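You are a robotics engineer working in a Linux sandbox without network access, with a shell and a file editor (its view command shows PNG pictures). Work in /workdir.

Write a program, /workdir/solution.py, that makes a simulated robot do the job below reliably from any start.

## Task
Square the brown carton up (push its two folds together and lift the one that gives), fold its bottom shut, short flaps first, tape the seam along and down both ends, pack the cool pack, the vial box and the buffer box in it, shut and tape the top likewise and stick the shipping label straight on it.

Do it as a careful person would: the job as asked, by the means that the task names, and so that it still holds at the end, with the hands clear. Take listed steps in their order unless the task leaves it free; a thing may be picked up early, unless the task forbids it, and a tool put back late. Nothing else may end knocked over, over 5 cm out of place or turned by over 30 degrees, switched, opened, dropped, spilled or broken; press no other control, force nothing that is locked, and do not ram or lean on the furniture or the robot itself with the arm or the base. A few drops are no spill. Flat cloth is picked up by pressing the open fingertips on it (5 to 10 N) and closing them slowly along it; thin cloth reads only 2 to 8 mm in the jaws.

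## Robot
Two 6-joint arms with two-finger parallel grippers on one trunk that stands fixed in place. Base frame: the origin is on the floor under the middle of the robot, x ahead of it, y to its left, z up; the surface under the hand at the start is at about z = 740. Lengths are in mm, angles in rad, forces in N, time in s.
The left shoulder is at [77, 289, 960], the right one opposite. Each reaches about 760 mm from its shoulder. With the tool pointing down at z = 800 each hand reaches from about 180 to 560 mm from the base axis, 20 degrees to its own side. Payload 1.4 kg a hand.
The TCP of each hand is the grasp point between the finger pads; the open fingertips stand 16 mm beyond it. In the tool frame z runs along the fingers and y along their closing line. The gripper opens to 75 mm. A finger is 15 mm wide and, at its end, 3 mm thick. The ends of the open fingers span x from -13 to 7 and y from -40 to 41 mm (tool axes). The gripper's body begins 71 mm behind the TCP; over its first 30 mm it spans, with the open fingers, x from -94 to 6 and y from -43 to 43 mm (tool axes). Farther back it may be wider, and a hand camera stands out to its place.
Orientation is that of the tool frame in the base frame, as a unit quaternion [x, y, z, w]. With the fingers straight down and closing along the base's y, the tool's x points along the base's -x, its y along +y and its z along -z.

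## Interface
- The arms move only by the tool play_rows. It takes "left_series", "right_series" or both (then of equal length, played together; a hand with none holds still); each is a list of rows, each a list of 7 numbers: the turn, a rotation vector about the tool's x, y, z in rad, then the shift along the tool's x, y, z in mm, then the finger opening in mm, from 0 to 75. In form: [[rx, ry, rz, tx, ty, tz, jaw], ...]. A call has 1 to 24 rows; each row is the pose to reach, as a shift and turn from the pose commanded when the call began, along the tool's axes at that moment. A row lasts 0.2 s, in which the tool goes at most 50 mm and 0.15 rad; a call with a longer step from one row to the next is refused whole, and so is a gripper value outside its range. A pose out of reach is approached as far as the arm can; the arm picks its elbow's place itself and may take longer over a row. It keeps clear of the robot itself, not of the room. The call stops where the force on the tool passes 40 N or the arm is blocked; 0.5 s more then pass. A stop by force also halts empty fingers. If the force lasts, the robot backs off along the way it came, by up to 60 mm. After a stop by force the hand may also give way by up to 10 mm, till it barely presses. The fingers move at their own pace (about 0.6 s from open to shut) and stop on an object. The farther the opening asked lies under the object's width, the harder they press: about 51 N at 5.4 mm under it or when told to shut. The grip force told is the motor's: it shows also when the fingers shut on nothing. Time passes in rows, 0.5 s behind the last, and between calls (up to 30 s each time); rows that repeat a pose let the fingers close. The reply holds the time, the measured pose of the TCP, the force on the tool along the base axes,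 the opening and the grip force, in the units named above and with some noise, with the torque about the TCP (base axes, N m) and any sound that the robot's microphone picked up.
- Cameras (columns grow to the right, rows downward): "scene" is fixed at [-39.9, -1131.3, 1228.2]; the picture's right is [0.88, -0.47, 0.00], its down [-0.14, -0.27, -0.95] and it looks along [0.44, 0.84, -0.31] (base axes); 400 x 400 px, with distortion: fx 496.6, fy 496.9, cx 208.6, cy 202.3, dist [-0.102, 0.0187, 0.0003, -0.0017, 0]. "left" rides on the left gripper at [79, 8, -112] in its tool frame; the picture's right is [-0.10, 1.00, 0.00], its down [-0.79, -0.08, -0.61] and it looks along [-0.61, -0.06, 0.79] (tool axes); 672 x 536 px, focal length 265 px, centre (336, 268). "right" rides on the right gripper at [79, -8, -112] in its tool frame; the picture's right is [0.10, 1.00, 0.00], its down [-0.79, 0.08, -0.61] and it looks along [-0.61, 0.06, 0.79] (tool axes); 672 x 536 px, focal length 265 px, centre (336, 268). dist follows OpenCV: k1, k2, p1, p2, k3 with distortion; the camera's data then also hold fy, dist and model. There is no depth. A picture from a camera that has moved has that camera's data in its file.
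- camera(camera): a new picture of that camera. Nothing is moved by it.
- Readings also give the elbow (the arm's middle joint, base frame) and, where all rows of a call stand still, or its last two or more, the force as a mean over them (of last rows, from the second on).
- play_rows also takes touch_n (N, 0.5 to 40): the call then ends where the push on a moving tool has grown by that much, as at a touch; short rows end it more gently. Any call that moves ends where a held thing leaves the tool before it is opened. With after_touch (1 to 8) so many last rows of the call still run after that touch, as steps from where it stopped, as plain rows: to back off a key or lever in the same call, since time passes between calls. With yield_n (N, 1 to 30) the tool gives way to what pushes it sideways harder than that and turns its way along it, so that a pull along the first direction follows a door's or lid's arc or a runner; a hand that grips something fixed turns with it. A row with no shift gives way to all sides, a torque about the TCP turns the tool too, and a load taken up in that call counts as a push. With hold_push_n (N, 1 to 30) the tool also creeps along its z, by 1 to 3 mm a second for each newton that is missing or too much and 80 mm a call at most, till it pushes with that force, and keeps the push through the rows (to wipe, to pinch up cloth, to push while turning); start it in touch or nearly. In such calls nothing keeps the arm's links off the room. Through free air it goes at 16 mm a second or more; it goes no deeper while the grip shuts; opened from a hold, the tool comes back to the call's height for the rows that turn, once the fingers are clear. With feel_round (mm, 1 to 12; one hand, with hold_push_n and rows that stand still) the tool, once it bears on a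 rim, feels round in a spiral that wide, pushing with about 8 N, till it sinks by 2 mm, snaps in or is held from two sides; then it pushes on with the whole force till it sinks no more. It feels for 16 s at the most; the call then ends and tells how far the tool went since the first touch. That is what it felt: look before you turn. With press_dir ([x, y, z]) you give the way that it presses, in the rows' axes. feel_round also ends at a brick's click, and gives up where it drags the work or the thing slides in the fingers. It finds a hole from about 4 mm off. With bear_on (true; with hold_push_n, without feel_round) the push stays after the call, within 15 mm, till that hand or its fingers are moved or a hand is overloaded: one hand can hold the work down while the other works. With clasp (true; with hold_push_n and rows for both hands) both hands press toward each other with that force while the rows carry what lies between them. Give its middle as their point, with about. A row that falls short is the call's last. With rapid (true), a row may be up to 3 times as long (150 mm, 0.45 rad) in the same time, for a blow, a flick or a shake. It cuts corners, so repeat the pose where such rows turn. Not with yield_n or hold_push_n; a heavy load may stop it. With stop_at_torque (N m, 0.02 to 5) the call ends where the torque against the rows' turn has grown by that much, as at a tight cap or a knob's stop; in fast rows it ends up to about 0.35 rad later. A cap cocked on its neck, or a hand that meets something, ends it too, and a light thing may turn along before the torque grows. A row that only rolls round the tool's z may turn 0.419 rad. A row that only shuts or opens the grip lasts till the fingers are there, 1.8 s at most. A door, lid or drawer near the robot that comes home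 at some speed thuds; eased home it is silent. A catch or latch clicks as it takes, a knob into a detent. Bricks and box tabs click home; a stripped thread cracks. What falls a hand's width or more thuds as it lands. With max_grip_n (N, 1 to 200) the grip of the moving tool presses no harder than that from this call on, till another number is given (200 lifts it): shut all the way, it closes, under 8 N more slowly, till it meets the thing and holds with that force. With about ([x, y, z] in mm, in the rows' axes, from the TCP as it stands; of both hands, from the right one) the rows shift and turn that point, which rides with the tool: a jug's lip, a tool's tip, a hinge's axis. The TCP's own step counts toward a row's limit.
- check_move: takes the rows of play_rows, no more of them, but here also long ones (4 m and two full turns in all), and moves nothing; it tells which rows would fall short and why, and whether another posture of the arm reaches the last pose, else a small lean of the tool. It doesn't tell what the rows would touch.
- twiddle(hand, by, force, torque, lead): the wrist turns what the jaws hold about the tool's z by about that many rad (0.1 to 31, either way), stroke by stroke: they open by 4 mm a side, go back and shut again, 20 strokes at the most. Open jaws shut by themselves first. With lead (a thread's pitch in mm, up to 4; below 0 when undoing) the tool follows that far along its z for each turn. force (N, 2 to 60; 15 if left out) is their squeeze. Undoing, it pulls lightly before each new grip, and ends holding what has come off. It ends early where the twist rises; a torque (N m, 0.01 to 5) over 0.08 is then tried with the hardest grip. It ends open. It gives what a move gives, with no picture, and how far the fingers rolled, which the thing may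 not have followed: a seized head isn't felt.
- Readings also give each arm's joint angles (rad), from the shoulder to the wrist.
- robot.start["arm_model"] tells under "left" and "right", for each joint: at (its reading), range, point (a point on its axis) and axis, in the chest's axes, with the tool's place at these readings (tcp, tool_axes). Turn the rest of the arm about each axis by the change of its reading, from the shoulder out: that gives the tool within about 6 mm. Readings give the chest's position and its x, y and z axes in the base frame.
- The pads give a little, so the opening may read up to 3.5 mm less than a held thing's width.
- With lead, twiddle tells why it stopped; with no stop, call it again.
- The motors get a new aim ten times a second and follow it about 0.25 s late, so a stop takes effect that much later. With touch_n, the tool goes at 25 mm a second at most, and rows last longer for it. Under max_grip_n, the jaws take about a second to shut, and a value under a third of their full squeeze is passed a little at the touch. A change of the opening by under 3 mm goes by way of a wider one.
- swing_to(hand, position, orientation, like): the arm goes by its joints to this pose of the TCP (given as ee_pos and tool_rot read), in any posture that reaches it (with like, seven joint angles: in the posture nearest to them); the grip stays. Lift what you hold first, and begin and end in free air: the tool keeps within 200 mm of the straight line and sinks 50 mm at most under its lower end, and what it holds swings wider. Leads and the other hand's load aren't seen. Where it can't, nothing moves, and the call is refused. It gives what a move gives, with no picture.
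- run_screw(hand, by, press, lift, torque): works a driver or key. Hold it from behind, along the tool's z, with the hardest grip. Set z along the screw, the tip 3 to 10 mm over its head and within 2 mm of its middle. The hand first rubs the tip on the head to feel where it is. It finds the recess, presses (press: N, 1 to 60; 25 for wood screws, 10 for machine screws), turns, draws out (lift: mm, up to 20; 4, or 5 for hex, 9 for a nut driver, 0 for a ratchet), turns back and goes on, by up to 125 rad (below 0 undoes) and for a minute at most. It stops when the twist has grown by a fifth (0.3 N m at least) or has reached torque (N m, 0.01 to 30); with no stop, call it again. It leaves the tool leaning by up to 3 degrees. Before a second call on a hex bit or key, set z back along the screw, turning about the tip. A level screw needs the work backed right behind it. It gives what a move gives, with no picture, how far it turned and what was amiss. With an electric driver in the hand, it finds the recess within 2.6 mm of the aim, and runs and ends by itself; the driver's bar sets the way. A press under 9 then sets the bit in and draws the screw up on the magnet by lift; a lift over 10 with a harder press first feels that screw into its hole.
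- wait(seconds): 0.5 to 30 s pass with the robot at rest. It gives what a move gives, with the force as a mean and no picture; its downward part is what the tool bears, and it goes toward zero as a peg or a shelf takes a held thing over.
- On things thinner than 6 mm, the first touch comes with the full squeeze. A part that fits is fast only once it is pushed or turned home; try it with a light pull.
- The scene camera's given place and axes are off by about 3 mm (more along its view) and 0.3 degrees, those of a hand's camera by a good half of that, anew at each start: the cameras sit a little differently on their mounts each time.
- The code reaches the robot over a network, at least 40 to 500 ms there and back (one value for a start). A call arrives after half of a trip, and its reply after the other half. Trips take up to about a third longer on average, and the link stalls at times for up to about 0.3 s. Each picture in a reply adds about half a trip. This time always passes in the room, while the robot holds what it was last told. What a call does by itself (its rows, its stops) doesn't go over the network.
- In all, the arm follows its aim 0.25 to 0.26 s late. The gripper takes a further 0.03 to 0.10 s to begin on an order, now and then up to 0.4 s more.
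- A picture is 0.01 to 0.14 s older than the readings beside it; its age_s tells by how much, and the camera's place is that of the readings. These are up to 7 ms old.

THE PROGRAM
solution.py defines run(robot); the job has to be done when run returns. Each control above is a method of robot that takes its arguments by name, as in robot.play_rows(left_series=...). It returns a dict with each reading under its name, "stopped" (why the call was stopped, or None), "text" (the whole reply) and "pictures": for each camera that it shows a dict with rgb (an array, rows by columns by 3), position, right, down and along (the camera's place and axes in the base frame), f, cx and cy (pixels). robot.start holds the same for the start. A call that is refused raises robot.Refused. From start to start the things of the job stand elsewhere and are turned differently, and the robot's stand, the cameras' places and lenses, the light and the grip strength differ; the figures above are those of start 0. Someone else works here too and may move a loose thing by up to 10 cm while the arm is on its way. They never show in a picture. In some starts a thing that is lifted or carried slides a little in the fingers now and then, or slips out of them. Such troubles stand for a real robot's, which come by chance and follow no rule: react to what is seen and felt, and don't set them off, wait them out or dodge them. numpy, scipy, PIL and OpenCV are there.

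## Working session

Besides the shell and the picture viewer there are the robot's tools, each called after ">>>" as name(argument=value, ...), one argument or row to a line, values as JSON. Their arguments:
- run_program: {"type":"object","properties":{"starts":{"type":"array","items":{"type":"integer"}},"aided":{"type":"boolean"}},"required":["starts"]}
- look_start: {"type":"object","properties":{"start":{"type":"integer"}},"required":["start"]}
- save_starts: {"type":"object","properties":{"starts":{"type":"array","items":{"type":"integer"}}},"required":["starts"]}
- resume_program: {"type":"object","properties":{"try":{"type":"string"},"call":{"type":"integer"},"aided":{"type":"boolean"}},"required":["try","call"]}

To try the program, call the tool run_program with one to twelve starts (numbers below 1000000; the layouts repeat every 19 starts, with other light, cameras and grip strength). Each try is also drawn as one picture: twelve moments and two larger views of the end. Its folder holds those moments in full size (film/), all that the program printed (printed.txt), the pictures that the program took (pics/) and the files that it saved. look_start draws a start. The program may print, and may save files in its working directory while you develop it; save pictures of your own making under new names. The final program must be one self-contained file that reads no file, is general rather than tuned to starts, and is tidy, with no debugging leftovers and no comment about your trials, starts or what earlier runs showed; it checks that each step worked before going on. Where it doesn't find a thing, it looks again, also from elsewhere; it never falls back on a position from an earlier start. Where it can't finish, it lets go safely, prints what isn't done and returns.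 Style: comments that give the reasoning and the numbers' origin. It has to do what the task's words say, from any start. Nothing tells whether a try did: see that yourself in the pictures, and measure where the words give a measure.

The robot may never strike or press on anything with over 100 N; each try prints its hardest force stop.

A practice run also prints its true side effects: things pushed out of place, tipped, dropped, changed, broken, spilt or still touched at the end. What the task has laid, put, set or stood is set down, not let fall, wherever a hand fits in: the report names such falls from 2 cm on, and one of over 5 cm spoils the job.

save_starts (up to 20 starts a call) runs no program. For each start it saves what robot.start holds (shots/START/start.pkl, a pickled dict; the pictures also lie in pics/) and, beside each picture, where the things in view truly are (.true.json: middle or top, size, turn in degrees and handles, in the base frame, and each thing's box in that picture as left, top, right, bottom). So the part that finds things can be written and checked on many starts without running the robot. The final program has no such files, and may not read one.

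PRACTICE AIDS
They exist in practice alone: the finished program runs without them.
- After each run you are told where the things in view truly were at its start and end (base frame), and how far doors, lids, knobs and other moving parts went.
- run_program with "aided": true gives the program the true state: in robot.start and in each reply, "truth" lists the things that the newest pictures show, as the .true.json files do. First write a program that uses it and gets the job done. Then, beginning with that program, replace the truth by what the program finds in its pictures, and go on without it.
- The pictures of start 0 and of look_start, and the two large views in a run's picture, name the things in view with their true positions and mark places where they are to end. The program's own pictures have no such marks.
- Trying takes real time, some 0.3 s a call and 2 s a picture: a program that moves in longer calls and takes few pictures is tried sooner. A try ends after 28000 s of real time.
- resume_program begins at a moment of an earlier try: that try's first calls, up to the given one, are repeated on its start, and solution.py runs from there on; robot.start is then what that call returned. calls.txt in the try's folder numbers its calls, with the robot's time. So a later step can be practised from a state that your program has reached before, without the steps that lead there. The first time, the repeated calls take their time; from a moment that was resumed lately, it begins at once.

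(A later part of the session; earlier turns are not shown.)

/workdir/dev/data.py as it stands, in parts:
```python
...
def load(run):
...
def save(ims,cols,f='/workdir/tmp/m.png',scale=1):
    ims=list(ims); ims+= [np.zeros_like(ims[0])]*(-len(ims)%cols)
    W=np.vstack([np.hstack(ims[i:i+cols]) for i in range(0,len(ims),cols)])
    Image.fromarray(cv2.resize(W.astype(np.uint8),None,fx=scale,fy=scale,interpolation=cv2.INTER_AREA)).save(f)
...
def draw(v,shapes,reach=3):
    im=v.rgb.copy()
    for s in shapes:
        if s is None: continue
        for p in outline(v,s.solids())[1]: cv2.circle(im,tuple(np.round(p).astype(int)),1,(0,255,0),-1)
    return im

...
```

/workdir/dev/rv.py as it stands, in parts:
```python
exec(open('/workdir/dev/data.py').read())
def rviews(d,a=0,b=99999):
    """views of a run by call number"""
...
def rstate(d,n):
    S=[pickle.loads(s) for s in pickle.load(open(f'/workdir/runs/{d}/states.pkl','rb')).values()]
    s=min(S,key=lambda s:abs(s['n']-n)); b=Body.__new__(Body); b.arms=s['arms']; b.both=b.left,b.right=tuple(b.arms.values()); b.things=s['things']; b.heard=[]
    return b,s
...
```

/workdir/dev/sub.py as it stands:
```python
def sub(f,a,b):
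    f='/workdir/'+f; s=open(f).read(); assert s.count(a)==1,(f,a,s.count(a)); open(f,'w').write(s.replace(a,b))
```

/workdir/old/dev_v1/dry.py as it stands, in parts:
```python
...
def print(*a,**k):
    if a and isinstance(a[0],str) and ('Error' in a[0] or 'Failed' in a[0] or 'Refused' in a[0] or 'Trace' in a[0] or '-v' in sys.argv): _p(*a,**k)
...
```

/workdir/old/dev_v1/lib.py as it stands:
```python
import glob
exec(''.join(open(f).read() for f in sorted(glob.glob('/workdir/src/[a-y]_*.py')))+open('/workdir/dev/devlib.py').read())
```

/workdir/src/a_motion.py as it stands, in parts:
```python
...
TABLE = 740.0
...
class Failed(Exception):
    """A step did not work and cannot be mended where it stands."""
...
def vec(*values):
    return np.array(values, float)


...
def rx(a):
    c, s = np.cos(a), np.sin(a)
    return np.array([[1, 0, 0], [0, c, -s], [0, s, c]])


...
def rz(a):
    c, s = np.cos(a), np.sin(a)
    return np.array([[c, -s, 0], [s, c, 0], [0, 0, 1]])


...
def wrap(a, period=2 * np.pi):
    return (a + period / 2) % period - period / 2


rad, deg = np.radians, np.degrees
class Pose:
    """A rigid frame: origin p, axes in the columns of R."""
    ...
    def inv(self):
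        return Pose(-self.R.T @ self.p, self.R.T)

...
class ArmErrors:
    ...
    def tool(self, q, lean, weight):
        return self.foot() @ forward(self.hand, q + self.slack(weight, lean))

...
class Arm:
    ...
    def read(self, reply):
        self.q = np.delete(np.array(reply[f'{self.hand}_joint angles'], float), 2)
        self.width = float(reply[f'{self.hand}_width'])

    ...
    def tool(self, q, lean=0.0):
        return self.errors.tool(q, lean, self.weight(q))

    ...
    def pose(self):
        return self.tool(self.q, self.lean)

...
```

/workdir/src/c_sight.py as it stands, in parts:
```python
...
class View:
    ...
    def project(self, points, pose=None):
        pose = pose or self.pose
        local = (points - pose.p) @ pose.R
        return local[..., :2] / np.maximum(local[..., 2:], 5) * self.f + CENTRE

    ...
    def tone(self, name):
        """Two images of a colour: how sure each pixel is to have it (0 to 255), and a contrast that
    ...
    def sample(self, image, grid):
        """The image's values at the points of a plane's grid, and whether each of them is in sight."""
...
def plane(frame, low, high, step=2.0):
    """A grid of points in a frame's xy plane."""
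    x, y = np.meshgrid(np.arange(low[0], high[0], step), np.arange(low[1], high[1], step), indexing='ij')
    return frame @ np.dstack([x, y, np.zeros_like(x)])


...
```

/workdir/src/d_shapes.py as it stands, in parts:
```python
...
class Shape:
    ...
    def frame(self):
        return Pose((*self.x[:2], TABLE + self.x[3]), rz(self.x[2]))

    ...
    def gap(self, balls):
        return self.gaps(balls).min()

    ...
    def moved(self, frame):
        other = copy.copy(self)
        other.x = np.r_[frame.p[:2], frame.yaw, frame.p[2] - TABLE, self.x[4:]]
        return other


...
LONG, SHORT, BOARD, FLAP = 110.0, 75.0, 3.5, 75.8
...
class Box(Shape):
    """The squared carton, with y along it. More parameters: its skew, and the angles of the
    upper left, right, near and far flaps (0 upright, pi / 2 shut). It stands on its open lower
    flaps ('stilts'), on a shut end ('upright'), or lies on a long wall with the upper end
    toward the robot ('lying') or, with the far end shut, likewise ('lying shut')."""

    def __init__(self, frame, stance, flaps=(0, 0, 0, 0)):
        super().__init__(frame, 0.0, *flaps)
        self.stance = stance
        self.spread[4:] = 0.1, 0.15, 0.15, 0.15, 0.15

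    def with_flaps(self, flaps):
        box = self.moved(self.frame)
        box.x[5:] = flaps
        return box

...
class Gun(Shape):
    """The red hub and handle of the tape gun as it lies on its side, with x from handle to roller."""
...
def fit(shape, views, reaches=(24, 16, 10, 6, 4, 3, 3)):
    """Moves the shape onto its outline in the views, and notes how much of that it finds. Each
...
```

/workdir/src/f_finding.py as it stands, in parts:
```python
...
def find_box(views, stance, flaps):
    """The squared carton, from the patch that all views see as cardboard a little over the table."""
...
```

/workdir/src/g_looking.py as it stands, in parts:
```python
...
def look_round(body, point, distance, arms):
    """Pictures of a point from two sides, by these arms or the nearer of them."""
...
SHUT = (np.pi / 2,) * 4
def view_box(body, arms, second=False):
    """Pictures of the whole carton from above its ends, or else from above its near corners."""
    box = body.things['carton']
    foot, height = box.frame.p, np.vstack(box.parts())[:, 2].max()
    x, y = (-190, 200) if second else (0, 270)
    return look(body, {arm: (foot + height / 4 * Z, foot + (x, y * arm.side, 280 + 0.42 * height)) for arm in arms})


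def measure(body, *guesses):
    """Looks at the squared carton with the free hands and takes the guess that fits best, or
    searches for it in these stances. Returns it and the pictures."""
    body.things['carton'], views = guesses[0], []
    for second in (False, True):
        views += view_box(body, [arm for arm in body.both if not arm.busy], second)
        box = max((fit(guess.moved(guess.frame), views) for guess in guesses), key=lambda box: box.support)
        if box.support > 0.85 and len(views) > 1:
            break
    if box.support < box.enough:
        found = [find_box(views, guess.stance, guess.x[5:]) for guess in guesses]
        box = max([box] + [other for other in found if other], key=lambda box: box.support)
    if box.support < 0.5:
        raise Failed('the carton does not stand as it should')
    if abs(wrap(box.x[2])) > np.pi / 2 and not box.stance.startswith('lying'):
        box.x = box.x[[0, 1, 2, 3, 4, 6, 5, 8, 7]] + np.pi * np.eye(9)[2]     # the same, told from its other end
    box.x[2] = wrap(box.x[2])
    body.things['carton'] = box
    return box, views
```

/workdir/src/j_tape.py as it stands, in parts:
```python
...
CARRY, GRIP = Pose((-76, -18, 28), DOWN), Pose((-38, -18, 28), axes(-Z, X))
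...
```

```bash
cd /workdir; cat dev/sub.py; cat > tmp/e1.py <<'EOF'
import sys; sys.path.insert(0,'/workdir/dev')
from sub import sub
f='/workdir/src/g_looking.py'
s=open(f).read()
a=s.index('def measure(body')
s=s[:a]+'''def read_flaps(box, views):
    """Gives each upper flap the angle at which the carton's silhouette takes in the most
    cardboard and the least of anything else. One that shows nowhere keeps its angle."""
    gains = [np.where(view.hidden, 0, view.tone('card')[0] / np.float32(128) - 1)[::2, ::2] for view in views]

    def cover(view, solids):
        mask = np.zeros(gains[0].shape, np.uint8)
        for solid in solids:
            cv2.fillConvexPoly(mask, cv2.convexHull(np.int32(np.clip(view.project(solid), -9000, 9000) * 4)), 1, shift=3)
        return mask > 0

    for k in (2, 3, 0, 1):
        solids, angles = box.solids(), np.r_[box.x[5 + k], rad(np.arange(0, 91, 15))]
        left_over = [gain * ~cover(view, solids[:k + 1] + solids[k + 2:]) for view, gain in zip(views, gains)]
        flaps = [box.with_flaps(np.full(4, angle)).solids()[k + 1] for angle in angles]
        scores = [sum(gain[cover(view, [flap])].sum() for view, gain in zip(views, left_over)) for flap in flaps]
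        box.x[5 + k] = angles[np.argmax(scores - 40 * np.abs(angles - angles[0]))]


def fit_box(guess, views):
    """The outline is followed only where it is near, so the flaps are read from the areas."""
    box = fit(guess.moved(guess.frame), views)
    box.x[5:] = guess.x[5:]
    read_flaps(box, views)
    box.spread = np.r_[box.spread[:5], [0.04] * 4]
    return fit(box, views, (10, 6, 4, 3))


def search_box(body, guesses, views):
    """The carton in one of these stances: in the pictures at hand, or anywhere on the table."""
    arms = [arm for arm in body.both if not arm.busy]
    for y in (None, 200, -200):
        if y:
            views = views + look_round(body, vec(400, y, TABLE + 40), 400, arms)
        found = [box for box in (find_box(views, guess.stance, guess.x[5:]) for guess in guesses) if box]
        if found:
            return max(found, key=lambda box: box.support)
    raise Failed('the carton does not stand as it should')


def measure(body, *guesses):
    """Looks at the squared carton with the free hands and takes the guess that fits best. Where
    none does, it searches and then looks again. Returns the carton and the pictures."""
    for _ in range(3):
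        body.things['carton'], views = guesses[0], []
        for second in (False, True):
            views += view_box(body, [arm for arm in body.both if not arm.busy], second)
            box = max((fit_box(guess, views) for guess in guesses), key=lambda box: box.support)
            if box.support > 0.85 and len(views) > 1:
                break
        if box.support < Box.enough:
            guesses = [search_box(body, guesses, views)]
        elif box.frame.gap(guesses[0].frame)[0] > 70:
            guesses = [box]
        else:
            break
    else:
        raise Failed('the carton does not stand as it should')
    if abs(wrap(box.x[2])) > np.pi / 2 and not box.stance.startswith('lying'):
        box.x = box.x[[0, 1, 2, 3, 4, 6, 5, 8, 7]] + np.pi * np.eye(9)[2]     # the same, told from its other end
    box.x[2] = wrap(box.x[2])
    body.things['carton'] = box
    return box, views
'''
open(f,'w').write(s)
sub('/workdir/src/d_shapes.py','''    toward the robot ('lying') or, with the far end shut, likewise ('lying shut')."""
''','''    toward the robot ('lying') or, with the far end shut, likewise ('lying shut')."""
    enough = 0.7
''')
EOF
python3 tmp/e1.py; cat dev/lib.py; cat > tmp/t7.py <<'EOF'
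exec(open('/workdir/dev/rv.py').read())
import re,time
np.set_printoptions(precision=0,suppress=True,linewidth=220)
bad=tot=0
for st in sys.argv[1:]:
    d=f'075_start{st}'
    for l in open(f'/workdir/runs/{d}/log.txt'):
        m=re.match(r'#(\d+) t\d+ +\= measure \(from (\d+)\) (stilts|upright) (\[.*?\]) (\S+)° s(\S+) .* fl (\[.*?\]) .* b (\S+) t (\S+)',l)
        if not m: continue
        n,a=int(m[1]),int(m[2])
        if n>900 or float(m[6])<0.7: continue
        V=list(rviews(d,a+1,n).values())
        g=V[0].things['carton']
        if not isinstance(g,Box) or g.stance!=m[3]: continue
        tr=np.array((m[8] if m[3]=='stilts' else m[9]).split(','),float)
        o=[]
        for pri in (g.x[5:],SHUT,rad((60,60,0,0))):
            t0=time.time(); b=fit_box(g.with_flaps(pri),V); dt=time.time()-t0
            o.append((deg(b.x[5:]),b.support))
        e=[np.abs(np.sort(x[2:])-np.sort(tr[2:])).max() for x,_ in o]
        tot+=1
        if max(e)>12 or min(s for _,s in o)<0.8:
            print(st,n,len(V),m[3],'true',tr,'old',m[7],m[6],'new',*['%s %.2f'%x for x in o],'%.2fs'%dt)
print(tot)
EOF
(python3 tmp/t7.py 10 3 7 9 > tmp/o1.txt 2>&1 &  python3 tmp/t7.py 12 13 16 > tmp/o2.txt 2>&1; wait); cat tmp/o1.txt tmp/o2.txt
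```

```text
def sub(f,a,b):
    f='/workdir/'+f; s=open(f).read(); assert s.count(a)==1,(f,a,s.count(a)); open(f,'w').write(s.replace(a,b))
import glob
exec(''.join(open(f).read() for f in sorted(glob.glob('/workdir/src/*.py')))+open('/workdir/dev/harness.py').read())
10 223 2 stilts true [90. 90. 90. 90.] old [90. 90. 76. 82.] 0.94 new [90. 90. 89. 89.] 0.94 [90. 90. 89. 89.] 0.94 [90. 75. 45. 75.] 0.93 0.42s
10 259 2 stilts true [91. 90. 90. 90.] old [75. 76. 91. 55.] 0.97 new [90. 90. 92. 89.] 0.98 [90. 90. 92. 89.] 0.98 [90. 90. 92. 73.] 0.97 0.44s
10 282 2 stilts true [90. 90. 90. 90.] old [90. 90. 92. 77.] 0.99 new [90. 90. 91. 88.] 0.99 [90. 90. 91. 88.] 0.99 [90. 90. 90. 60.] 0.98 0.38s
10 317 2 stilts true [90. 90. 90. 90.] old [90. 91. 92. 84.] 0.97 new [90. 90. 92. 89.] 0.96 [90. 90. 92. 89.] 0.96 [90. 90. 91. 59.] 0.96 0.37s
10 340 2 stilts true [89. 89. 90. 90.] old [79. 79. 91. 89.] 0.97 new [82. 84. 91. 89.] 0.96 [90. 90. 91. 89.] 0.97 [90. 90. 91. 59.] 0.96 0.44s
10 380 2 stilts true [90. 90. 90. 90.] old [90. 90. 90. 89.] 0.98 new [78. 79. 91. 90.] 0.97 [90. 90. 90. 90.] 0.98 [90. 90. 90. 73.] 0.96 0.60s
10 383 2 stilts true [90. 90. 90. 90.] old [89. 90. 90. 89.] 0.91 new [89. 90. 90. 89.] 0.91 [90. 90. 90. 90.] 0.91 [90. 90. 90. 74.] 0.91 0.56s
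10 566 2 upright true [90. 90. 90. 90.] old [84. 84. 25. 74.] 0.92 new [90. 90. 89. 90.] 0.92 [90. 90. 89. 90.] 0.92 [90. 90. 30. 59.] 0.92 0.38s
10 596 2 upright true [90. 90. 85. 90.] old [89. 90. 89. 95.] 0.93 new [90. 90. 90. 90.] 0.93 [90. 90. 90. 90.] 0.93 [61. 90. 90. 45.] 0.92 0.20s
3 220 2 stilts true [90. 90. 90. 90.] old [85. 76. 25. 73.] 0.93 new [90. 90. 89. 89.] 0.92 [90. 90. 89. 89.] 0.92 [90. 75. 45. 60.] 0.94 0.64s
3 252 2 stilts true [90. 90. 87. 90.] old [85. 90. 91. 98.] 0.96 new [90. 90. 90. 91.] 0.96 [90. 90. 90. 91.] 0.96 [90. 90. 90. 74.] 0.96 0.56s
3 290 2 stilts true [90. 90. 90. 90.] old [90. 90. 92. 83.] 0.94 new [82. 90. 91. 95.] 0.92 [90. 90. 91. 89.] 0.93 [90. 90. 91. 59.] 0.92 0.62s
3 314 2 stilts true [90. 90. 90. 90.] old [79. 77. 92. 65.] 0.91 new [82. 83. 92. 90.] 0.89 [90. 90. 91. 89.] 0.89 [90. 90. 91. 59.] 0.91 0.60s
3 359 2 stilts true [90. 90. 90. 90.] old [77. 77. 90. 57.] 0.91 new [78. 77. 91. 60.] 0.91 [90. 90. 90. 59.] 0.91 [75. 90. 90. 60.] 0.90 0.64s
3 382 2 stilts true [90. 90. 90. 90.] old [90. 90. 92. 79.] 0.97 new [90. 90. 90. 89.] 0.98 [90. 90. 90. 89.] 0.98 [90. 90. 90. 60.] 0.97 0.60s
3 415 2 stilts true [90. 90. 90. 89.] old [78. 77. 88. 49.] 0.90 new [89. 90. 91. 58.] 0.90 [90. 90. 90. 58.] 0.90 [90. 90. 90. 58.] 0.90 0.67s
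3 438 2 stilts true [90. 90. 90. 89.] old [89. 90. 90. 80.] 0.97 new [90. 90. 90. 89.] 0.98 [90. 90. 90. 89.] 0.98 [90. 90. 90. 60.] 0.97 0.64s
3 474 2 stilts true [90. 90. 90. 89.] old [79. 79. 89. 43.] 0.90 new [89. 90. 90. 44.] 0.89 [90. 90. 90. 44.] 0.89 [90. 90. 90. 44.] 0.89 0.65s
3 486 2 stilts true [90. 90. 90. 89.] old [75. 75. 89. 40.] 0.91 new [76. 77. 90. 44.] 0.91 [90. 90. 90. 88.] 0.88 [75. 75. 90. 44.] 0.91 0.62s
3 508 2 stilts true [90. 90. 90. 89.] old [86. 90. 91. 77.] 0.97 new [90. 90. 90. 89.] 0.97 [90. 90. 90. 89.] 0.97 [90. 90. 90. 60.] 0.96 0.60s
3 590 2 stilts true [90. 90. 90. 89.] old [89. 89. 90. 82.] 0.91 new [90. 90. 90. 88.] 0.91 [90. 90. 90. 88.] 0.91 [90. 90. 90. 76.] 0.92 0.45s
3 785 2 upright true [90. 90. 89. 90.] old [90. 90. 81. 71.] 0.94 new [90. 90. 89. 89.] 0.95 [90. 90. 89. 89.] 0.95 [90. 90. 60. 59.] 0.94 0.27s
3 814 2 upright true [89. 89. 88. 90.] old [91. 90. 88. 72.] 0.98 new [90. 90. 90. 90.] 0.98 [90. 90. 90. 90.] 0.98 [60. 90. 90. 59.] 0.96 0.24s
3 840 2 upright true [89. 89. 87. 90.] old [91. 90. 90. 86.] 0.95 new [90. 90. 90. 90.] 0.95 [90. 90. 90. 90.] 0.95 [60. 90. 90. 59.] 0.94 0.37s
3 881 4 upright true [87. 87. 46. 52.] old [83. 85. 47. 52.] 0.93 new [90. 90. 88. 89.] 0.37 [90. 90. 89. 90.] 0.39 [90. 90. 73. 74.] 0.37 0.62s
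7 221 2 stilts true [90. 90. 89. 90.] old [90. 90. 82. 75.] 0.91 new [90. 90. 89. 89.] 0.92 [90. 90. 89. 89.] 0.92 [90. 90. 75. 60.] 0.92 0.55s
7 248 4 stilts true [87. 88. 52. 53.] old [92. 91. 54. 75.] 0.84 new [90. 90. 55. 90.] 0.82 [90. 90. 55. 89.] 0.83 [90. 90. 55. 90.] 0.82 0.85s
7 299 2 stilts true [90. 90. 88. 90.] old [86. 90. 91. 76.] 0.95 new [90. 90. 90. 90.] 0.95 [90. 90. 90. 90.] 0.95 [90. 90. 90. 59.] 0.94 0.55s
7 351 2 stilts true [89. 89. 88. 89.] old [89. 86. 90. 68.] 0.90 new [90. 87. 91. 89.] 0.91 [90. 90. 90. 89.] 0.90 [90. 76. 90. 59.] 0.91 0.54s
7 409 3 stilts true [89. 89. 89. 90.] old [89. 86. 90. 68.] 0.95 new [89. 86. 90. 90.] 0.12 [90. 90. 90. 90.] 0.13 [90. 90. 90. 90.] 0.13 0.66s
7 422 2 stilts true [89. 89. 89. 89.] old [88. 87. 91. 55.] 0.88 new [89. 87. 91. 66.] 0.87 [90. 90. 91. 91.] 0.87 [76. 90. 91. 58.] 0.89 0.49s
7 443 2 stilts true [90. 90. 90. 90.] old [90. 90. 89. 80.] 0.92 new [90. 90. 90. 89.] 0.93 [90. 90. 90. 89.] 0.93 [90. 90. 90. 60.] 0.94 0.46s
9 276 2 stilts true [90. 90. 90. 90.] old [85. 85. 25. 78.] 0.94 new [90. 90. 90. 89.] 0.96 [90. 90. 90. 89.] 0.96 [90. 90. 60. 60.] 0.95 0.53s
9 308 2 stilts true [90. 90. 88. 90.] old [86. 90. 90. 77.] 0.88 new [90. 90. 90. 89.] 0.88 [90. 90. 90. 89.] 0.88 [90. 90. 90. 60.] 0.89 0.41s
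9 345 2 stilts true [90. 90. 90. 90.] old [85. 90. 91. 64.] 0.93 new [86. 90. 91. 74.] 0.93 [90. 90. 91. 89.] 0.93 [90. 76. 91. 59.] 0.92 0.57s
9 367 2 stilts true [90. 90. 90. 90.] old [86. 90. 91. 76.] 0.90 new [90. 90. 90. 88.] 0.90 [90. 90. 90. 88.] 0.90 [90. 90. 90. 60.] 0.92 0.48s
9 406 2 stilts true [90. 90. 90. 90.] old [77. 90. 91. 61.] 0.94 new [86. 90. 91. 73.] 0.94 [90. 90. 91. 89.] 0.94 [90. 90. 91. 59.] 0.95 0.50s
9 417 2 stilts true [89. 89. 90. 90.] old [76. 91. 91. 59.] 0.90 new [77. 90. 91. 73.] 0.89 [90. 90. 91. 88.] 0.88 [90. 90. 91. 60.] 0.92 0.54s
9 439 2 stilts true [90. 90. 90. 90.] old [89. 90. 92. 82.] 0.91 new [90. 90. 91. 89.] 0.91 [90. 90. 91. 89.] 0.91 [90. 90. 91. 60.] 0.91 0.39s
9 478 2 stilts true [90. 90. 90. 90.] old [76. 77. 90. 55.] 0.94 new [89. 90. 91. 79.] 0.91 [90. 90. 91. 88.] 0.92 [90. 90. 91. 59.] 0.94 0.42s
9 501 2 stilts true [90. 90. 90. 90.] old [86. 90. 92. 84.] 0.90 new [90. 90. 90. 89.] 0.90 [90. 90. 90. 89.] 0.90 [90. 90. 90. 60.] 0.90 0.47s
9 540 2 stilts true [90. 90. 90. 90.] old [77. 77. 90. 49.] 0.91 new [86. 90. 91. 90.] 0.90 [90. 90. 91. 90.] 0.90 [90. 90. 91. 59.] 0.92 0.46s
9 552 2 stilts true [89. 89. 90. 90.] old [77. 76. 90. 51.] 0.93 new [90. 76. 90. 59.] 0.94 [90. 90. 90. 89.] 0.92 [90. 75. 90. 59.] 0.93 0.30s
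9 574 2 stilts true [90. 90. 89. 90.] old [89. 90. 92. 80.] 0.91 new [90. 90. 91. 89.] 0.91 [90. 90. 91. 89.] 0.91 [90. 90. 91. 60.] 0.92 0.36s
9 611 2 stilts true [90. 90. 89. 90.] old [87. 90. 91. 68.] 0.91 new [89. 90. 91. 89.] 0.90 [90. 90. 91. 89.] 0.90 [90. 90. 91. 59.] 0.91 0.29s
9 634 2 stilts true [90. 90. 89. 90.] old [90. 90. 88. 81.] 0.91 new [90. 90. 90. 89.] 0.91 [90. 90. 90. 89.] 0.91 [90. 90. 90. 60.] 0.92 0.47s
9 671 2 stilts true [90. 90. 89. 90.] old [78. 77. 90. 46.] 0.91 new [90. 90. 91. 79.] 0.90 [90. 90. 91. 90.] 0.90 [90. 90. 91. 59.] 0.90 0.56s
9 681 2 stilts true [89. 89. 89. 90.] old [76. 75. 90. 50.] 0.90 new [77. 76. 90. 60.] 0.91 [90. 90. 90. 89.] 0.90 [75. 90. 90. 60.] 0.91 0.35s
9 703 2 stilts true [90. 90. 89. 90.] old [89. 90. 91. 81.] 0.91 new [90. 90. 90. 89.] 0.91 [90. 90. 90. 89.] 0.91 [90. 90. 90. 60.] 0.92 0.53s
9 740 2 stilts true [90. 90. 89. 90.] old [87. 90. 91. 68.] 0.90 new [89. 90. 91. 89.] 0.89 [90. 90. 91. 89.] 0.89 [90. 90. 91. 59.] 0.90 0.54s
9 762 2 stilts true [90. 90. 89. 90.] old [86. 90. 91. 78.] 0.92 new [90. 90. 91. 88.] 0.92 [90. 90. 91. 88.] 0.92 [90. 90. 90. 60.] 0.93 0.39s
9 799 2 stilts true [90. 90. 89. 90.] old [79. 90. 91. 65.] 0.91 new [86. 90. 91. 90.] 0.89 [90. 90. 91. 90.] 0.90 [90. 90. 91. 45.] 0.89 0.50s
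9 809 2 stilts true [89. 89. 89. 90.] old [76. 91. 90. 60.] 0.89 new [77. 90. 91. 65.] 0.89 [90. 90. 90. 89.] 0.87 [76. 90. 91. 73.] 0.89 0.55s
9 831 2 stilts true [90. 90. 89. 90.] old [89. 90. 93. 79.] 0.92 new [90. 90. 90. 88.] 0.92 [90. 90. 90. 88.] 0.92 [90. 90. 90. 60.] 0.95 0.47s
9 867 2 stilts true [90. 90. 89. 90.] old [87. 90. 91. 68.] 0.89 new [89. 90. 91. 90.] 0.90 [90. 90. 91. 90.] 0.89 [90. 90. 91. 60.] 0.89 0.30s
9 870 2 stilts true [90. 90. 89. 90.] old [77. 76. 90. 49.] 0.88 new [87. 90. 90. 68.] 0.87 [90. 90. 90. 90.] 0.86 [90. 90. 90. 74.] 0.87 0.62s
9 892 2 stilts true [90. 90. 89. 90.] old [86. 90. 91. 81.] 0.92 new [90. 90. 90. 89.] 0.92 [90. 90. 90. 89.] 0.92 [90. 90. 90. 60.] 0.93 0.61s
100
12 289 2 stilts true [90. 90. 89. 90.] old [90. 90. 83. 78.] 0.94 new [90. 90. 89. 88.] 0.94 [90. 90. 89. 88.] 0.94 [90. 75. 60. 60.] 0.94 0.53s
12 328 4 stilts true [89. 89. 89. 89.] old [86. 85. 86. 87.] 0.87 new [90. 90. 60. 62.] 0.11 [90. 90. 60. 62.] 0.10 [73. 90. 58. 74.] 0.03 1.04s
12 341 2 stilts true [89. 89. 89. 89.] old [86. 86. 91. 67.] 0.94 new [86. 85. 91. 84.] 0.95 [90. 90. 91. 88.] 0.95 [90. 90. 91. 73.] 0.93 0.57s
12 384 2 stilts true [90. 90. 90. 90.] old [90. 92. 92. 73.] 0.93 new [86. 86. 92. 73.] 0.93 [90. 90. 91. 88.] 0.94 [75. 90. 91. 74.] 0.94 0.51s
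12 410 2 stilts true [90. 90. 90. 90.] old [91. 91. 89. 79.] 0.92 new [92. 90. 90. 89.] 0.92 [90. 90. 90. 89.] 0.92 [90. 90. 89. 73.] 0.93 0.55s
12 456 4 stilts true [90. 90. 90. 90.] old [91. 84. 90. 86.] 0.86 new [91. 91. 58. 72.] 0.11 [90. 90. 59. 73.] 0.11 [75. 90. 43. 89.] 0.03 0.79s
12 469 2 stilts true [90. 90. 90. 89.] old [91. 76. 89. 68.] 0.96 new [91. 84. 90. 83.] 0.95 [90. 90. 90. 88.] 0.96 [90. 90. 90. 73.] 0.94 0.52s
12 514 2 stilts true [90. 90. 90. 89.] old [89. 91. 89. 73.] 0.93 new [91. 76. 89. 74.] 0.92 [90. 90. 90. 88.] 0.92 [90. 90. 90. 74.] 0.92 0.47s
12 517 2 stilts true [90. 90. 90. 89.] old [88. 93. 89. 65.] 0.89 new [89. 91. 90. 73.] 0.90 [90. 90. 90. 87.] 0.91 [90. 75. 90. 74.] 0.90 0.32s
12 696 2 upright true [90. 90. 88. 90.] old [84. 85. 25. 75.] 0.92 new [90. 90. 90. 90.] 0.93 [90. 90. 90. 90.] 0.93 [90. 90. 60. 60.] 0.93 0.26s
12 726 2 upright true [89. 89. 86. 90.] old [90. 90. 89. 74.] 0.95 new [90. 90. 90. 90.] 0.95 [90. 90. 90. 90.] 0.95 [60. 90. 90. 59.] 0.93 0.26s
12 834 4 upright true [90. 90. 90. 89.] old [ 84.  85.  86. 105.] 0.92 new [90. 85. 89. 90.] 0.41 [90. 90. 87. 91.] 0.50 [90. 90. 74. 74.] 0.35 0.59s
12 846 2 upright true [89. 89. 90. 89.] old [ 85.  85. 110.  88.] 0.99 new [ 90.  85.  89. 105.] 0.99 [90. 90. 89. 89.] 0.99 [90. 90. 89. 89.] 0.99 0.27s
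12 853 2 upright true [89. 89. 90. 89.] old [85. 85. 88. 88.] 0.98 new [ 85.  90. 110.  89.] 0.98 [90. 90. 89. 89.] 0.98 [90. 90. 89. 89.] 0.98 0.35s
13 292 2 stilts true [90. 90. 88. 90.] old [90. 90. 84. 73.] 0.99 new [90. 90. 89. 89.] 0.99 [90. 90. 89. 89.] 0.99 [90. 90. 89. 60.] 0.99 0.52s
13 328 2 stilts true [91. 91. 90. 90.] old [76. 75. 91. 46.] 0.92 new [90. 90. 92. 89.] 0.91 [90. 90. 92. 89.] 0.91 [90. 75. 92. 74.] 0.91 0.60s
13 350 2 stilts true [90. 90. 90. 90.] old [90. 90. 91. 72.] 1.00 new [90. 90. 90. 89.] 0.99 [90. 90. 90. 89.] 0.99 [90. 90. 90. 59.] 0.99 0.65s
13 357 2 stilts true [90. 90. 90. 90.] old [92. 89. 92. 61.] 0.91 new [90. 90. 92. 70.] 0.91 [90. 90. 92. 89.] 0.91 [90. 75. 92. 59.] 0.91 0.63s
13 360 2 stilts true [90. 90. 90. 90.] old [93. 89. 92. 55.] 0.92 new [92. 89. 92. 60.] 0.92 [90. 90. 92. 89.] 0.90 [90. 75. 92. 59.] 0.92 0.54s
13 382 2 stilts true [90. 90. 90. 90.] old [91. 90. 84. 87.] 0.78 new [90. 90. 90. 90.] 0.79 [90. 90. 90. 90.] 0.79 [90. 90. 90. 60.] 0.77 0.65s
16 231 2 stilts true [90. 90. 89. 90.] old [90. 90. 87. 74.] 0.93 new [90. 90. 90. 88.] 0.93 [90. 90. 90. 88.] 0.93 [90. 90. 45. 60.] 0.93 0.52s
16 267 2 stilts true [96. 96. 90. 90.] old [91. 91. 93. 86.] 0.96 new [90. 90. 92. 91.] 0.96 [90. 90. 92. 91.] 0.96 [90. 75. 92. 59.] 0.95 0.58s
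16 291 2 stilts true [94. 94. 90. 90.] old [79. 91. 93. 89.] 0.95 new [82. 91. 92. 90.] 0.94 [90. 90. 92. 89.] 0.94 [90. 90. 92. 59.] 0.94 0.57s
16 338 2 stilts true [94. 94. 90. 90.] old [89. 90. 92. 89.] 0.94 new [90. 90. 92. 89.] 0.94 [90. 90. 91. 89.] 0.94 [90. 90. 91. 74.] 0.91 0.68s
16 525 2 upright true [90. 90. 89. 90.] old [90. 90. 84. 75.] 0.95 new [90. 90. 90. 89.] 0.97 [90. 90. 90. 89.] 0.97 [90. 90. 45. 74.] 0.96 0.41s
16 631 4 upright true [90. 90. 90. 89.] old [84. 84. 86. 85.] 0.93 new [90. 88. 91. 91.] 0.40 [90. 90. 88. 89.] 0.49 [90. 90. 74. 74.] 0.37 0.56s
60Traceback (most recent call last):
  File "/workdir/tmp/e1.py", line 71, in <module>
    sub('/workdir/src/d_shapes.py','''    toward the robot ('lying') or, with the far end shut, likewise ('lying shut')."""
    ~~~^^^^^^^^^^^^^^^^^^^^^^^^^^^^^^^^^^^^^^^^^^^^^^^^^^^^^^^^^^^^^^^^^^^^^^^^^^^^^^^^^^^^^^^^^^^^^^^^^^^^^^^^^^^^^^^^^^^^
    ''','''    toward the robot ('lying') or, with the far end shut, likewise ('lying shut')."""
    ^^^^^^^^^^^^^^^^^^^^^^^^^^^^^^^^^^^^^^^^^^^^^^^^^^^^^^^^^^^^^^^^^^^^^^^^^^^^^^^^^^^^^^^^^^^^
        enough = 0.7
        ^^^^^^^^^^^^
    ''')
    ^^^^
  File "/workdir/dev/sub.py", line 2, in sub
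    f='/workdir/'+f; s=open(f).read(); assert s.count(a)==1,(f,a,s.count(a)); open(f,'w').write(s.replace(a,b))
                       ~~~~^^^
FileNotFoundError: [Errno 2] No such file or directory: '/workdir//workdir/src/d_shapes.py'
```

```bash
cd /workdir; python3 - <<'EOF'
import sys; sys.path.insert(0,'/workdir/dev')
from sub import sub
sub('src/d_shapes.py','''    toward the robot ('lying') or, with the far end shut, likewise ('lying shut')."""
''','''    toward the robot ('lying') or, with the far end shut, likewise ('lying shut')."""
    enough = 0.7
''')
EOF
cat > tmp/t8.py <<'EOF'
exec(open('/workdir/dev/rv.py').read())
ims=[]
for spec in sys.argv[1:]:
    st,n=spec.split(':'); n=int(n)
    V=list(rviews(f'075_start{st}',n-3,n).values())[-2:]
    g=V[0].things['carton']; b=fit_box(g.with_flaps(SHUT),V)
    for v in V:
        im=draw(v,[b.with_flaps(rad((90,90,50,50)))]); t=np.dstack([v.tone('card')[0]]*3); t[v.hidden]=(0,0,120)
        ims+=[im[0:300,170:510][::-1,::-1],t[0:300,170:510][::-1,::-1]]
save(ims,4)
EOF
python3 tmp/t8.py 3:474 7:248 10:566
```

```text
(no output)
```

View /workdir/tmp/m.png

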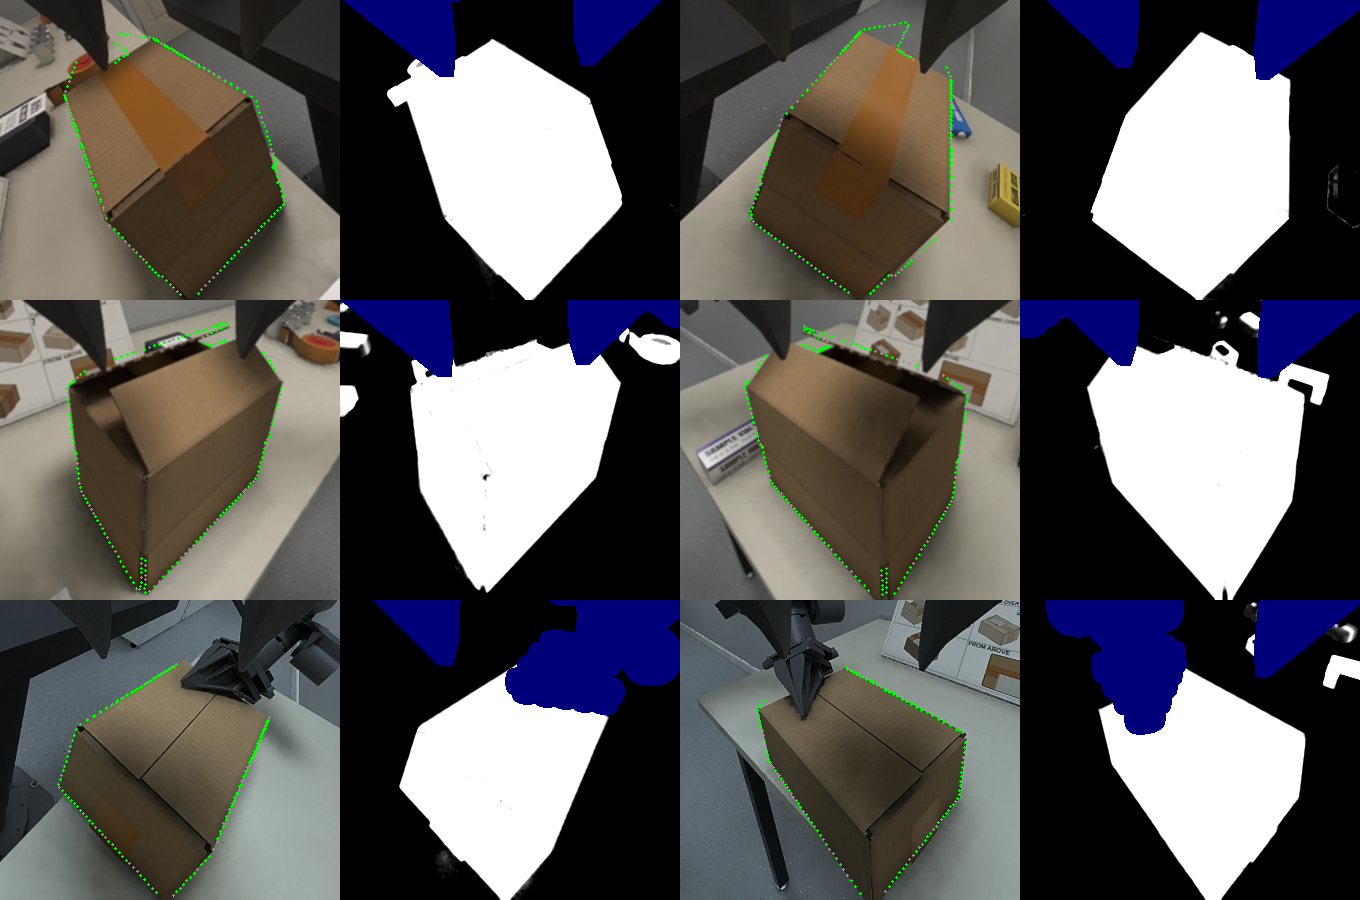

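```bash
cd /workdir; grep -h "FAILED" runs/075_*/log.txt | sed 's/^#[0-9]* t[0-9]* *//; s/:[0-9][0-9]*//g' | cut -c1-230 | sort | uniq -c | sort -rn; python3 - <<'EOF'
import pickle,glob
for f in glob.glob('/workdir/runs/07[45]_*/calls.pkl'):
    for n,r,g in pickle.load(open(f,'rb')):
        for k,v in r.items():
            if 'reach' in k: print(f[14:26],n,repr(k)[:200],repr(v)[:200])
EOF
```

```text
      6 FAILED the move was stopped: left hand out of reach, approached as far as the arm can play < press < smooth < label_carton
      4 FAILED a long flap has slipped from under the hand fold_long_flaps < seal < seal_top
      3 FAILED there is no room to put the items aside clear_one < make_room < square_up
      3 FAILED the move was stopped: right hand out of reach, approached as far as the arm can play < fingers < put < tape_half < seal < seal_bottom
      3 FAILED a long flap has slipped from under the hand fold_long_flaps < seal < seal_bottom
      2 FAILED the right arm finds no free way to [229.  94. 897.] route < travel < steer < seal < seal_top
      2 FAILED the right arm finds no free way to [228.  92. 897.] route < travel < steer < seal < seal_top
      1 FAILED the tape does not hold seal < seal_top
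      1 FAILED the tape does not hold seal < seal_bottom
      1 FAILED the right arm finds no free way to [228.  92. 898.] route < travel < steer < seal < seal_top
      1 FAILED the pictures do not agree survey
      1 FAILED the move was stopped: stopped in row 16 (right hand): the held thing left the tool; the commanded pose is now the measured one play < move < tape_half < seal < seal_bottom
      1 FAILED the carton does not stand as it should measure < seal < seal_bottom
      1 FAILED a hand does not get to its place settle < steer < align < seal < seal_bottom
      1 FAILED a hand does not get to its place settle < pick < park < <genexpr> < clear_one < make_room < square_up
075_start13/ 413 'right hand out of reach, approached as far as the arm can' "row 1 (row 1: the arm can't take that pose from this posture; short by 0.0 mm and 0.052 rad)"
075_start9/c 1640 'left hand out of reach, approached as far as the arm can' 'row 8 (row 8: the arm would meet the other arm; short by 25.0 mm and 0.0 rad)'
075_start9/c 1664 'left hand out of reach, approached as far as the arm can' 'row 1 (row 1: the arm would meet the other arm; short by 5.0 mm and 0.0 rad)'
075_start9/c 1687 'left hand out of reach, approached as far as the arm can' 'row 1 (row 1: the arm would meet the other arm; short by 6.0 mm and 0.0 rad)'
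075_start7/c 390 'right hand out of reach, approached as far as the arm can' "row 1 (row 1: the arm can't take that pose from this posture; short by 0.0 mm and 0.07 rad)"
075_start7/c 474 'right hand out of reach, approached as far as the arm can' "row 1 (row 1: the arm can't take that pose from this posture; short by 0.0 mm and 0.07 rad)"
075_start3/c 1249 'left hand out of reach, approached as far as the arm can' 'row 7 (row 7: the arm would meet the other arm; short by 13.0 mm and 0.017 rad)'
075_start3/c 1270 'left hand out of reach, approached as far as the arm can' 'row 1 (row 1: the arm would meet the other arm; short by 8.0 mm and 0.017 rad)'
075_start3/c 1293 'left hand out of reach, approached as far as the arm can' 'row 1 (row 1: the arm would meet the other arm; short by 11.0 mm and 0.017 rad)'
```

```bash
cd /workdir; for s in 3 7 9 10 12 13 16; do echo "== $s"; awk '{n=substr($1,2)+0; if(n<1000) print}' runs/075_start$s/log.txt | grep "heard" | awk '{printf "%s", $1; for(i=4;i<=NF;i++) printf " %s",$i; printf " | "}' | sed 's/rip/r/g; s/, /,/g' | cut -c1-900; echo; done
```

```text
== 3
#270 r,r | #271 r,r | #274 r,r | #276 snap | #341 r,r,r | #342 r,r | #345 r,r | #347 snap | #397 r,r,r | #398 r,r | #401 r,r | #403 snap | #455 r,r | #456 r,r | #459 r,r,r | #461 snap | #528 r,r,r,snap | #859 r,r | #865 snap | #934 r,r | #935 r,r | #938 r,r | #940 snap | 

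== 7
#317 r,r,snap | #377 r,r,snap | #461 r,r | #462 r,r | #465 r,r | #467 snap | 

== 9
#326 r,r | #327 r | #330 r,r | #332 snap | #386 r,r | #387 r,r | #390 r,r | #392 snap | #458 r,r,r | #459 r,r | #462 r,r | #464 snap | #520 r,r | #521 r,r | #524 r,r | #526 snap | #593 r,r | #594 r | #597 r,r | #599 snap | #653 r,r | #654 r | #657 r,r | #659 snap | #721 r,r | #722 r | #725 r,r | #727 snap | #780 r,r | #781 r | #784 r,r | #786 snap | #849 r,r,r | #850 r | #853 r,r | #855 snap | #910 r,r | #911 r | #914 r,r | #916 snap | #980 r,r | #981 r | #984 r,r | #986 snap | 

== 10
#240 r,r,r | #241 r,r | #244 r,r | #246 snap | #299 r,r | #300 r,r | #303 r,r | #305 snap | #361 r,r | #362 r,r | #365 r,r | #367 snap | #508 thud | #615 r,snap,r,r | #616 r,r | #619 r,r | #621 snap | #684 r,r,r | #685 r,r | #688 r,r | #690 snap | 

== 12
#306 r,r,r,snap | #366 r,r | #367 r | #370 r,r | #372 snap | #434 r,r,r,snap | #496 r,r,r | #497 r | #500 r,r | #502 snap | #744 r,snap,r,r | #745 r,r | #748 r,r,r | #750 snap | #812 r,r,r,snap | 

== 13
#309 r,r | #310 r,r | #313 r,r | #315 snap | #400 r,r,r,snap | 

== 16
#249 r,r,r | #250 r,r | #253 r,r | #255 snap | #316 r,r | #317 r,r | #320 r,r | #322 snap | #540 r,r,r | #541 r,r | #544 r,r,r | #546 snap | #609 r,r,snap | 
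```

```bash
cd /workdir; cat > tmp/t9.py <<'EOF'
exec(open('/workdir/dev/rv.py').read())
ims=[]
for spec in sys.argv[1:]:
    d,n=spec.split(':'); n=int(n)
    V=list(rviews(d,n-4,n).values())
    g=V[-1].things['carton']; b=fit_box(g.with_flaps(SHUT),V); row=[]
    for turn in (np.pi,0):
        lid=b.lid@Pose(R=rz(turn)); wall=lid@Pose((0,LONG+BOARD,0),rx(-np.pi/2))
        v=max(V,key=lambda v:(lid.inv()@v.pose.p)[1])
        im=np.hstack([v.sample(v.rgb,plane(lid,(-45,0),(45,113.5),0.6))[0],v.sample(v.rgb,plane(wall,(-45,0),(45,80),0.6))[0]])
        row.append(im[::-1,::-1] if turn else im)
    im=np.clip(np.hstack(row)*1.6,0,255).astype(np.uint8).copy(); cv2.putText(im,f'{d} {n}',(3,14),0,.5,(255,255,0),1); ims.append(im)
save(ims,2)
EOF
grep "= taped_halves" runs/075_start{12,16}/log.txt | head -12 | cut -c1-100; python3 tmp/t9.py 075_start10:380 075_start10:634 075_start10:703 075_start12:514 075_start12:763 075_start16:338 075_start16:559 075_start3:359
```

```text
runs/075_start12/log.txt:#328 t703  = taped_halves (from 328) [False False]
runs/075_start12/log.txt:#384 t835  = taped_halves (from 384) [False  True]
runs/075_start12/log.txt:#398 t869  = taped_halves (from 398) [False False]
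runs/075_start12/log.txt:#456 t994  = taped_halves (from 456) [False False]
runs/075_start12/log.txt:#514 t1130  = taped_halves (from 514) [ True  True]
runs/075_start12/log.txt:#763 t1700  = taped_halves (from 763) [False  True]
runs/075_start12/log.txt:#776 t1734  = taped_halves (from 776) [False False]
runs/075_start12/log.txt:#834 t1873  = taped_halves (from 834) [False  True]
runs/075_start12/log.txt:#846 t1925  = taped_halves (from 846) [False  True]
runs/075_start12/log.txt:#853 t1951  = taped_halves (from 853) [False  True]
runs/075_start16/log.txt:#267 t551  = taped_halves (from 267) [False  True]
runs/075_start16/log.txt:#280 t581  = taped_halves (from 280) [False False]
```

View /workdir/tmp/m.png

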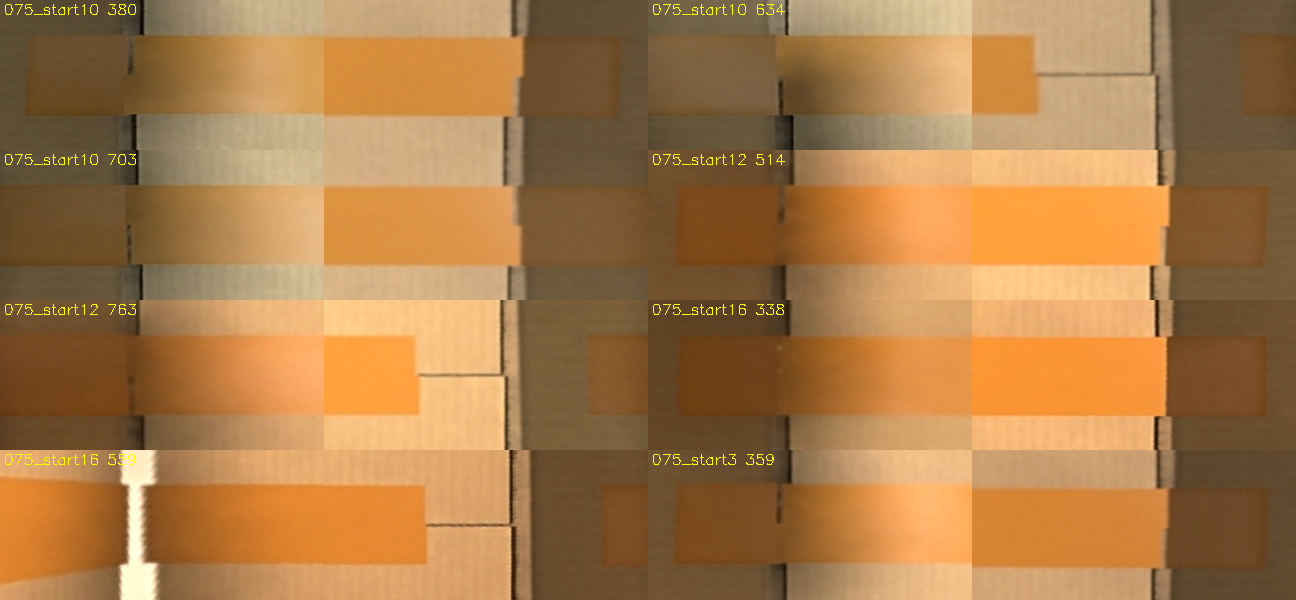

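```bash
cd /workdir; cat > tmp/t10.py <<'EOF'
exec(open('/workdir/dev/rv.py').read())
np.set_printoptions(precision=0,suppress=True,linewidth=220)
for spec in sys.argv[1:]:
    d,n=spec.split(':'); n=int(n); d='075_start'+d
    b,s=rstate(d,n-18); r=b.right; lid=b.things['carton'].lid
    C={k:(x,g) for k,x,g in pickle.load(open(f'/workdir/runs/{d}/calls.pkl','rb'))}
    P=GRIP.inv()@Gun.ROLLER; o=[]
    for k in (n-1,n,n+1,n+4):
        q=np.delete(np.array(C[k][0]['right_joint angles']),2); G=C[k+1][1]['right'][0] if k+1 in C else q
        o.append('%s g%s F%s'%(lid.inv()@r.tool(q)@P,lid.inv()@r.tool(G)@P,np.array(C[k][0]['right_ft_force'])))
    print(spec,' | '.join(o))
EOF
python3 tmp/t10.py 10:240 10:299 10:361 10:615 10:684 12:306 12:366 12:434 12:744 12:812 3:528 7:317 13:400 16:609 9:326
```

```text
10:240 [  10. -138.  -51.] g[  11. -138.  -50.] F[-1. -1. -2.] | [  10. -103.    7.] g[  10. -103.   13.] F[-0. -2.  5.] | [  8. -43.   7.] g[  8. -44.  13.] F[-1. -4.  0.] | [ 6. 32.  7.] g[ 7. 31. 13.] F[-1. -4.  0.]
10:299 [   2. -139.  -52.] g[   3. -139.  -51.] F[-0. -2.  0.] | [   5. -106.    5.] g[   3. -104.   12.] F[-1. -1.  6.] | [  7. -43.   5.] g[  3. -45.  12.] F[-2. -3.  1.] | [ 6. 33.  5.] g[ 3. 29. 12.] F[-3. -5.  2.]
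10:361 [   8. -135.  -47.] g[   7. -135.  -48.] F[ 0. -1. -1.] | [   4. -104.    8.] g[   4. -100.   15.] F[-1. -1.  4.] | [  1. -44.   8.] g[ -1. -41.  15.] F[-1. -3. -0.] | [-6. 32.  8.] g[-7. 34. 15.] F[-1. -4. -0.]
10:615 [  -0. -141.  -52.] g[   1. -141.  -52.] F[-0. -2. -0.] | [   0. -106.    7.] g[   1. -106.   12.] F[ 0. -0.  4.] | [  0. -44.   8.] g[  1. -47.  12.] F[-1. -4.  2.] | [-1. 30.  7.] g[ 1. 28. 12.] F[-1. -5.  2.]
10:684 [   3. -136.  -52.] g[   3. -137.  -51.] F[-0. -2. -1.] | [   3. -103.    7.] g[   2. -102.   12.] F[-0. -1.  5.] | [  0. -43.   7.] g[ -1. -43.  12.] F[-1. -3.  3.] | [-2. 33.  6.] g[-4. 32. 12.] F[-1. -5.  2.]
12:306 [   7. -141.  -51.] g[   6. -141.  -50.] F[-2. -1. -3.] | [ -20. -134.  -40.] g[   6. -106.   13.] F[ 2.  0. -3.] | [ -29. -121.  -58.] g[  5. -47.  13.] F[ -4. -10.  -5.] | [-17.  -3. -46.] g[ 4. 28. 13.] F[-2. -4. -5.]
12:366 [   1. -140.  -52.] g[   0. -140.  -51.] F[-0.  0. -2.] | [   3. -109.    7.] g[  -1. -105.   13.] F[-1. -1.  5.] | [  0. -42.   8.] g[ -2. -46.  13.] F[-1. -5.  0.] | [-3. 33.  8.] g[-4. 29. 13.] F[-1. -4.  0.]
12:434 [   9. -137.  -50.] g[   9. -136.  -49.] F[-1.  0. -2.] | [ -22. -134.  -42.] g[   6. -101.   14.] F[ 1. -0. -6.] | [ -32. -118.  -58.] g[  0. -42.  14.] F[ -3. -11.  -5.] | [-28.  -3. -43.] g[-6. 32. 14.] F[-2. -5. -6.]
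12:744 [   2. -139.  -52.] g[   2. -138.  -51.] F[ 1. -1.  0.] | [   5. -104.    9.] g[   2. -103.   13.] F[ 1. -0.  2.] | [  2. -42.   9.] g[  2. -44.  13.] F[-1. -4.  2.] | [ 4. 36.  8.] g[ 2. 31. 13.] F[-1. -4.  2.]
12:812 [   0. -136.  -49.] g[  -0. -137.  -49.] F[ 0. -2. -0.] | [ -27. -137.  -34.] g[  -2. -102.   14.] F[ 0. -1. -4.] | [ -34. -119.  -48.] g[ -5. -43.  14.] F[ -2. -12.  -5.] | [-28. -16. -40.] g[-8. 32. 14.] F[-2. -8. -4.]
3:528 [  -4. -137.  -48.] g[  -5. -138.  -50.] F[ 3.  2. -3.] | [ -27. -130.  -32.] g[  -5. -103.   14.] F[ 0.  0. -1.] | [ -41. -119.  -58.] g[ -5. -44.  14.] F[-1. -7. -4.] | [-27.  -3. -44.] g[-5. 31. 14.] F[-1. -5. -5.]
7:317 [ -22. -133.  -47.] g[ -21. -132.  -48.] F[-1.  1. -2.] | [ -42. -135.  -37.] g[-21. -97.  16.] F[ 2. -1. -2.] | [ -48. -118.  -49.] g[-20. -38.  15.] F[-2. -8. -6.] | [-34.  -4. -37.] g[-20.  37.  15.] F[-2. -6. -6.]
13:400 [   3. -138.  -51.] g[   3. -139.  -51.] F[ 2. -1. -1.] | [ -18. -139.  -35.] g[   3. -104.   13.] F[ 2.  1. -1.] | [ -22. -121.  -48.] g[  3. -45.  13.] F[-2. -9. -6.] | [-12.  -4. -34.] g[ 3. 30. 13.] F[-0. -6. -5.]
16:609 [  -1. -137.  -50.] g[  -1. -137.  -50.] F[-2. -1. -1.] | [ -31. -141.  -37.] g[  -3. -102.   14.] F[-3. -2. -2.] | [ -39. -120.  -50.] g[ -6. -43.  14.] F[-2. -8. -4.] | [-32. -21. -40.] g[-10.  32.  14.] F[-1. -6. -6.]
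9:326 [   1. -140.  -51.] g[   1. -139.  -52.] F[-1. -1. -2.] | [   3. -113.    6.] g[   1. -104.   12.] F[-2. -2.  5.] | [  5. -44.   7.] g[  1. -45.  12.] F[-1. -4.  0.] | [ 3. 33.  8.] g[ 1. 30. 12.] F[-1. -4.  0.]
```

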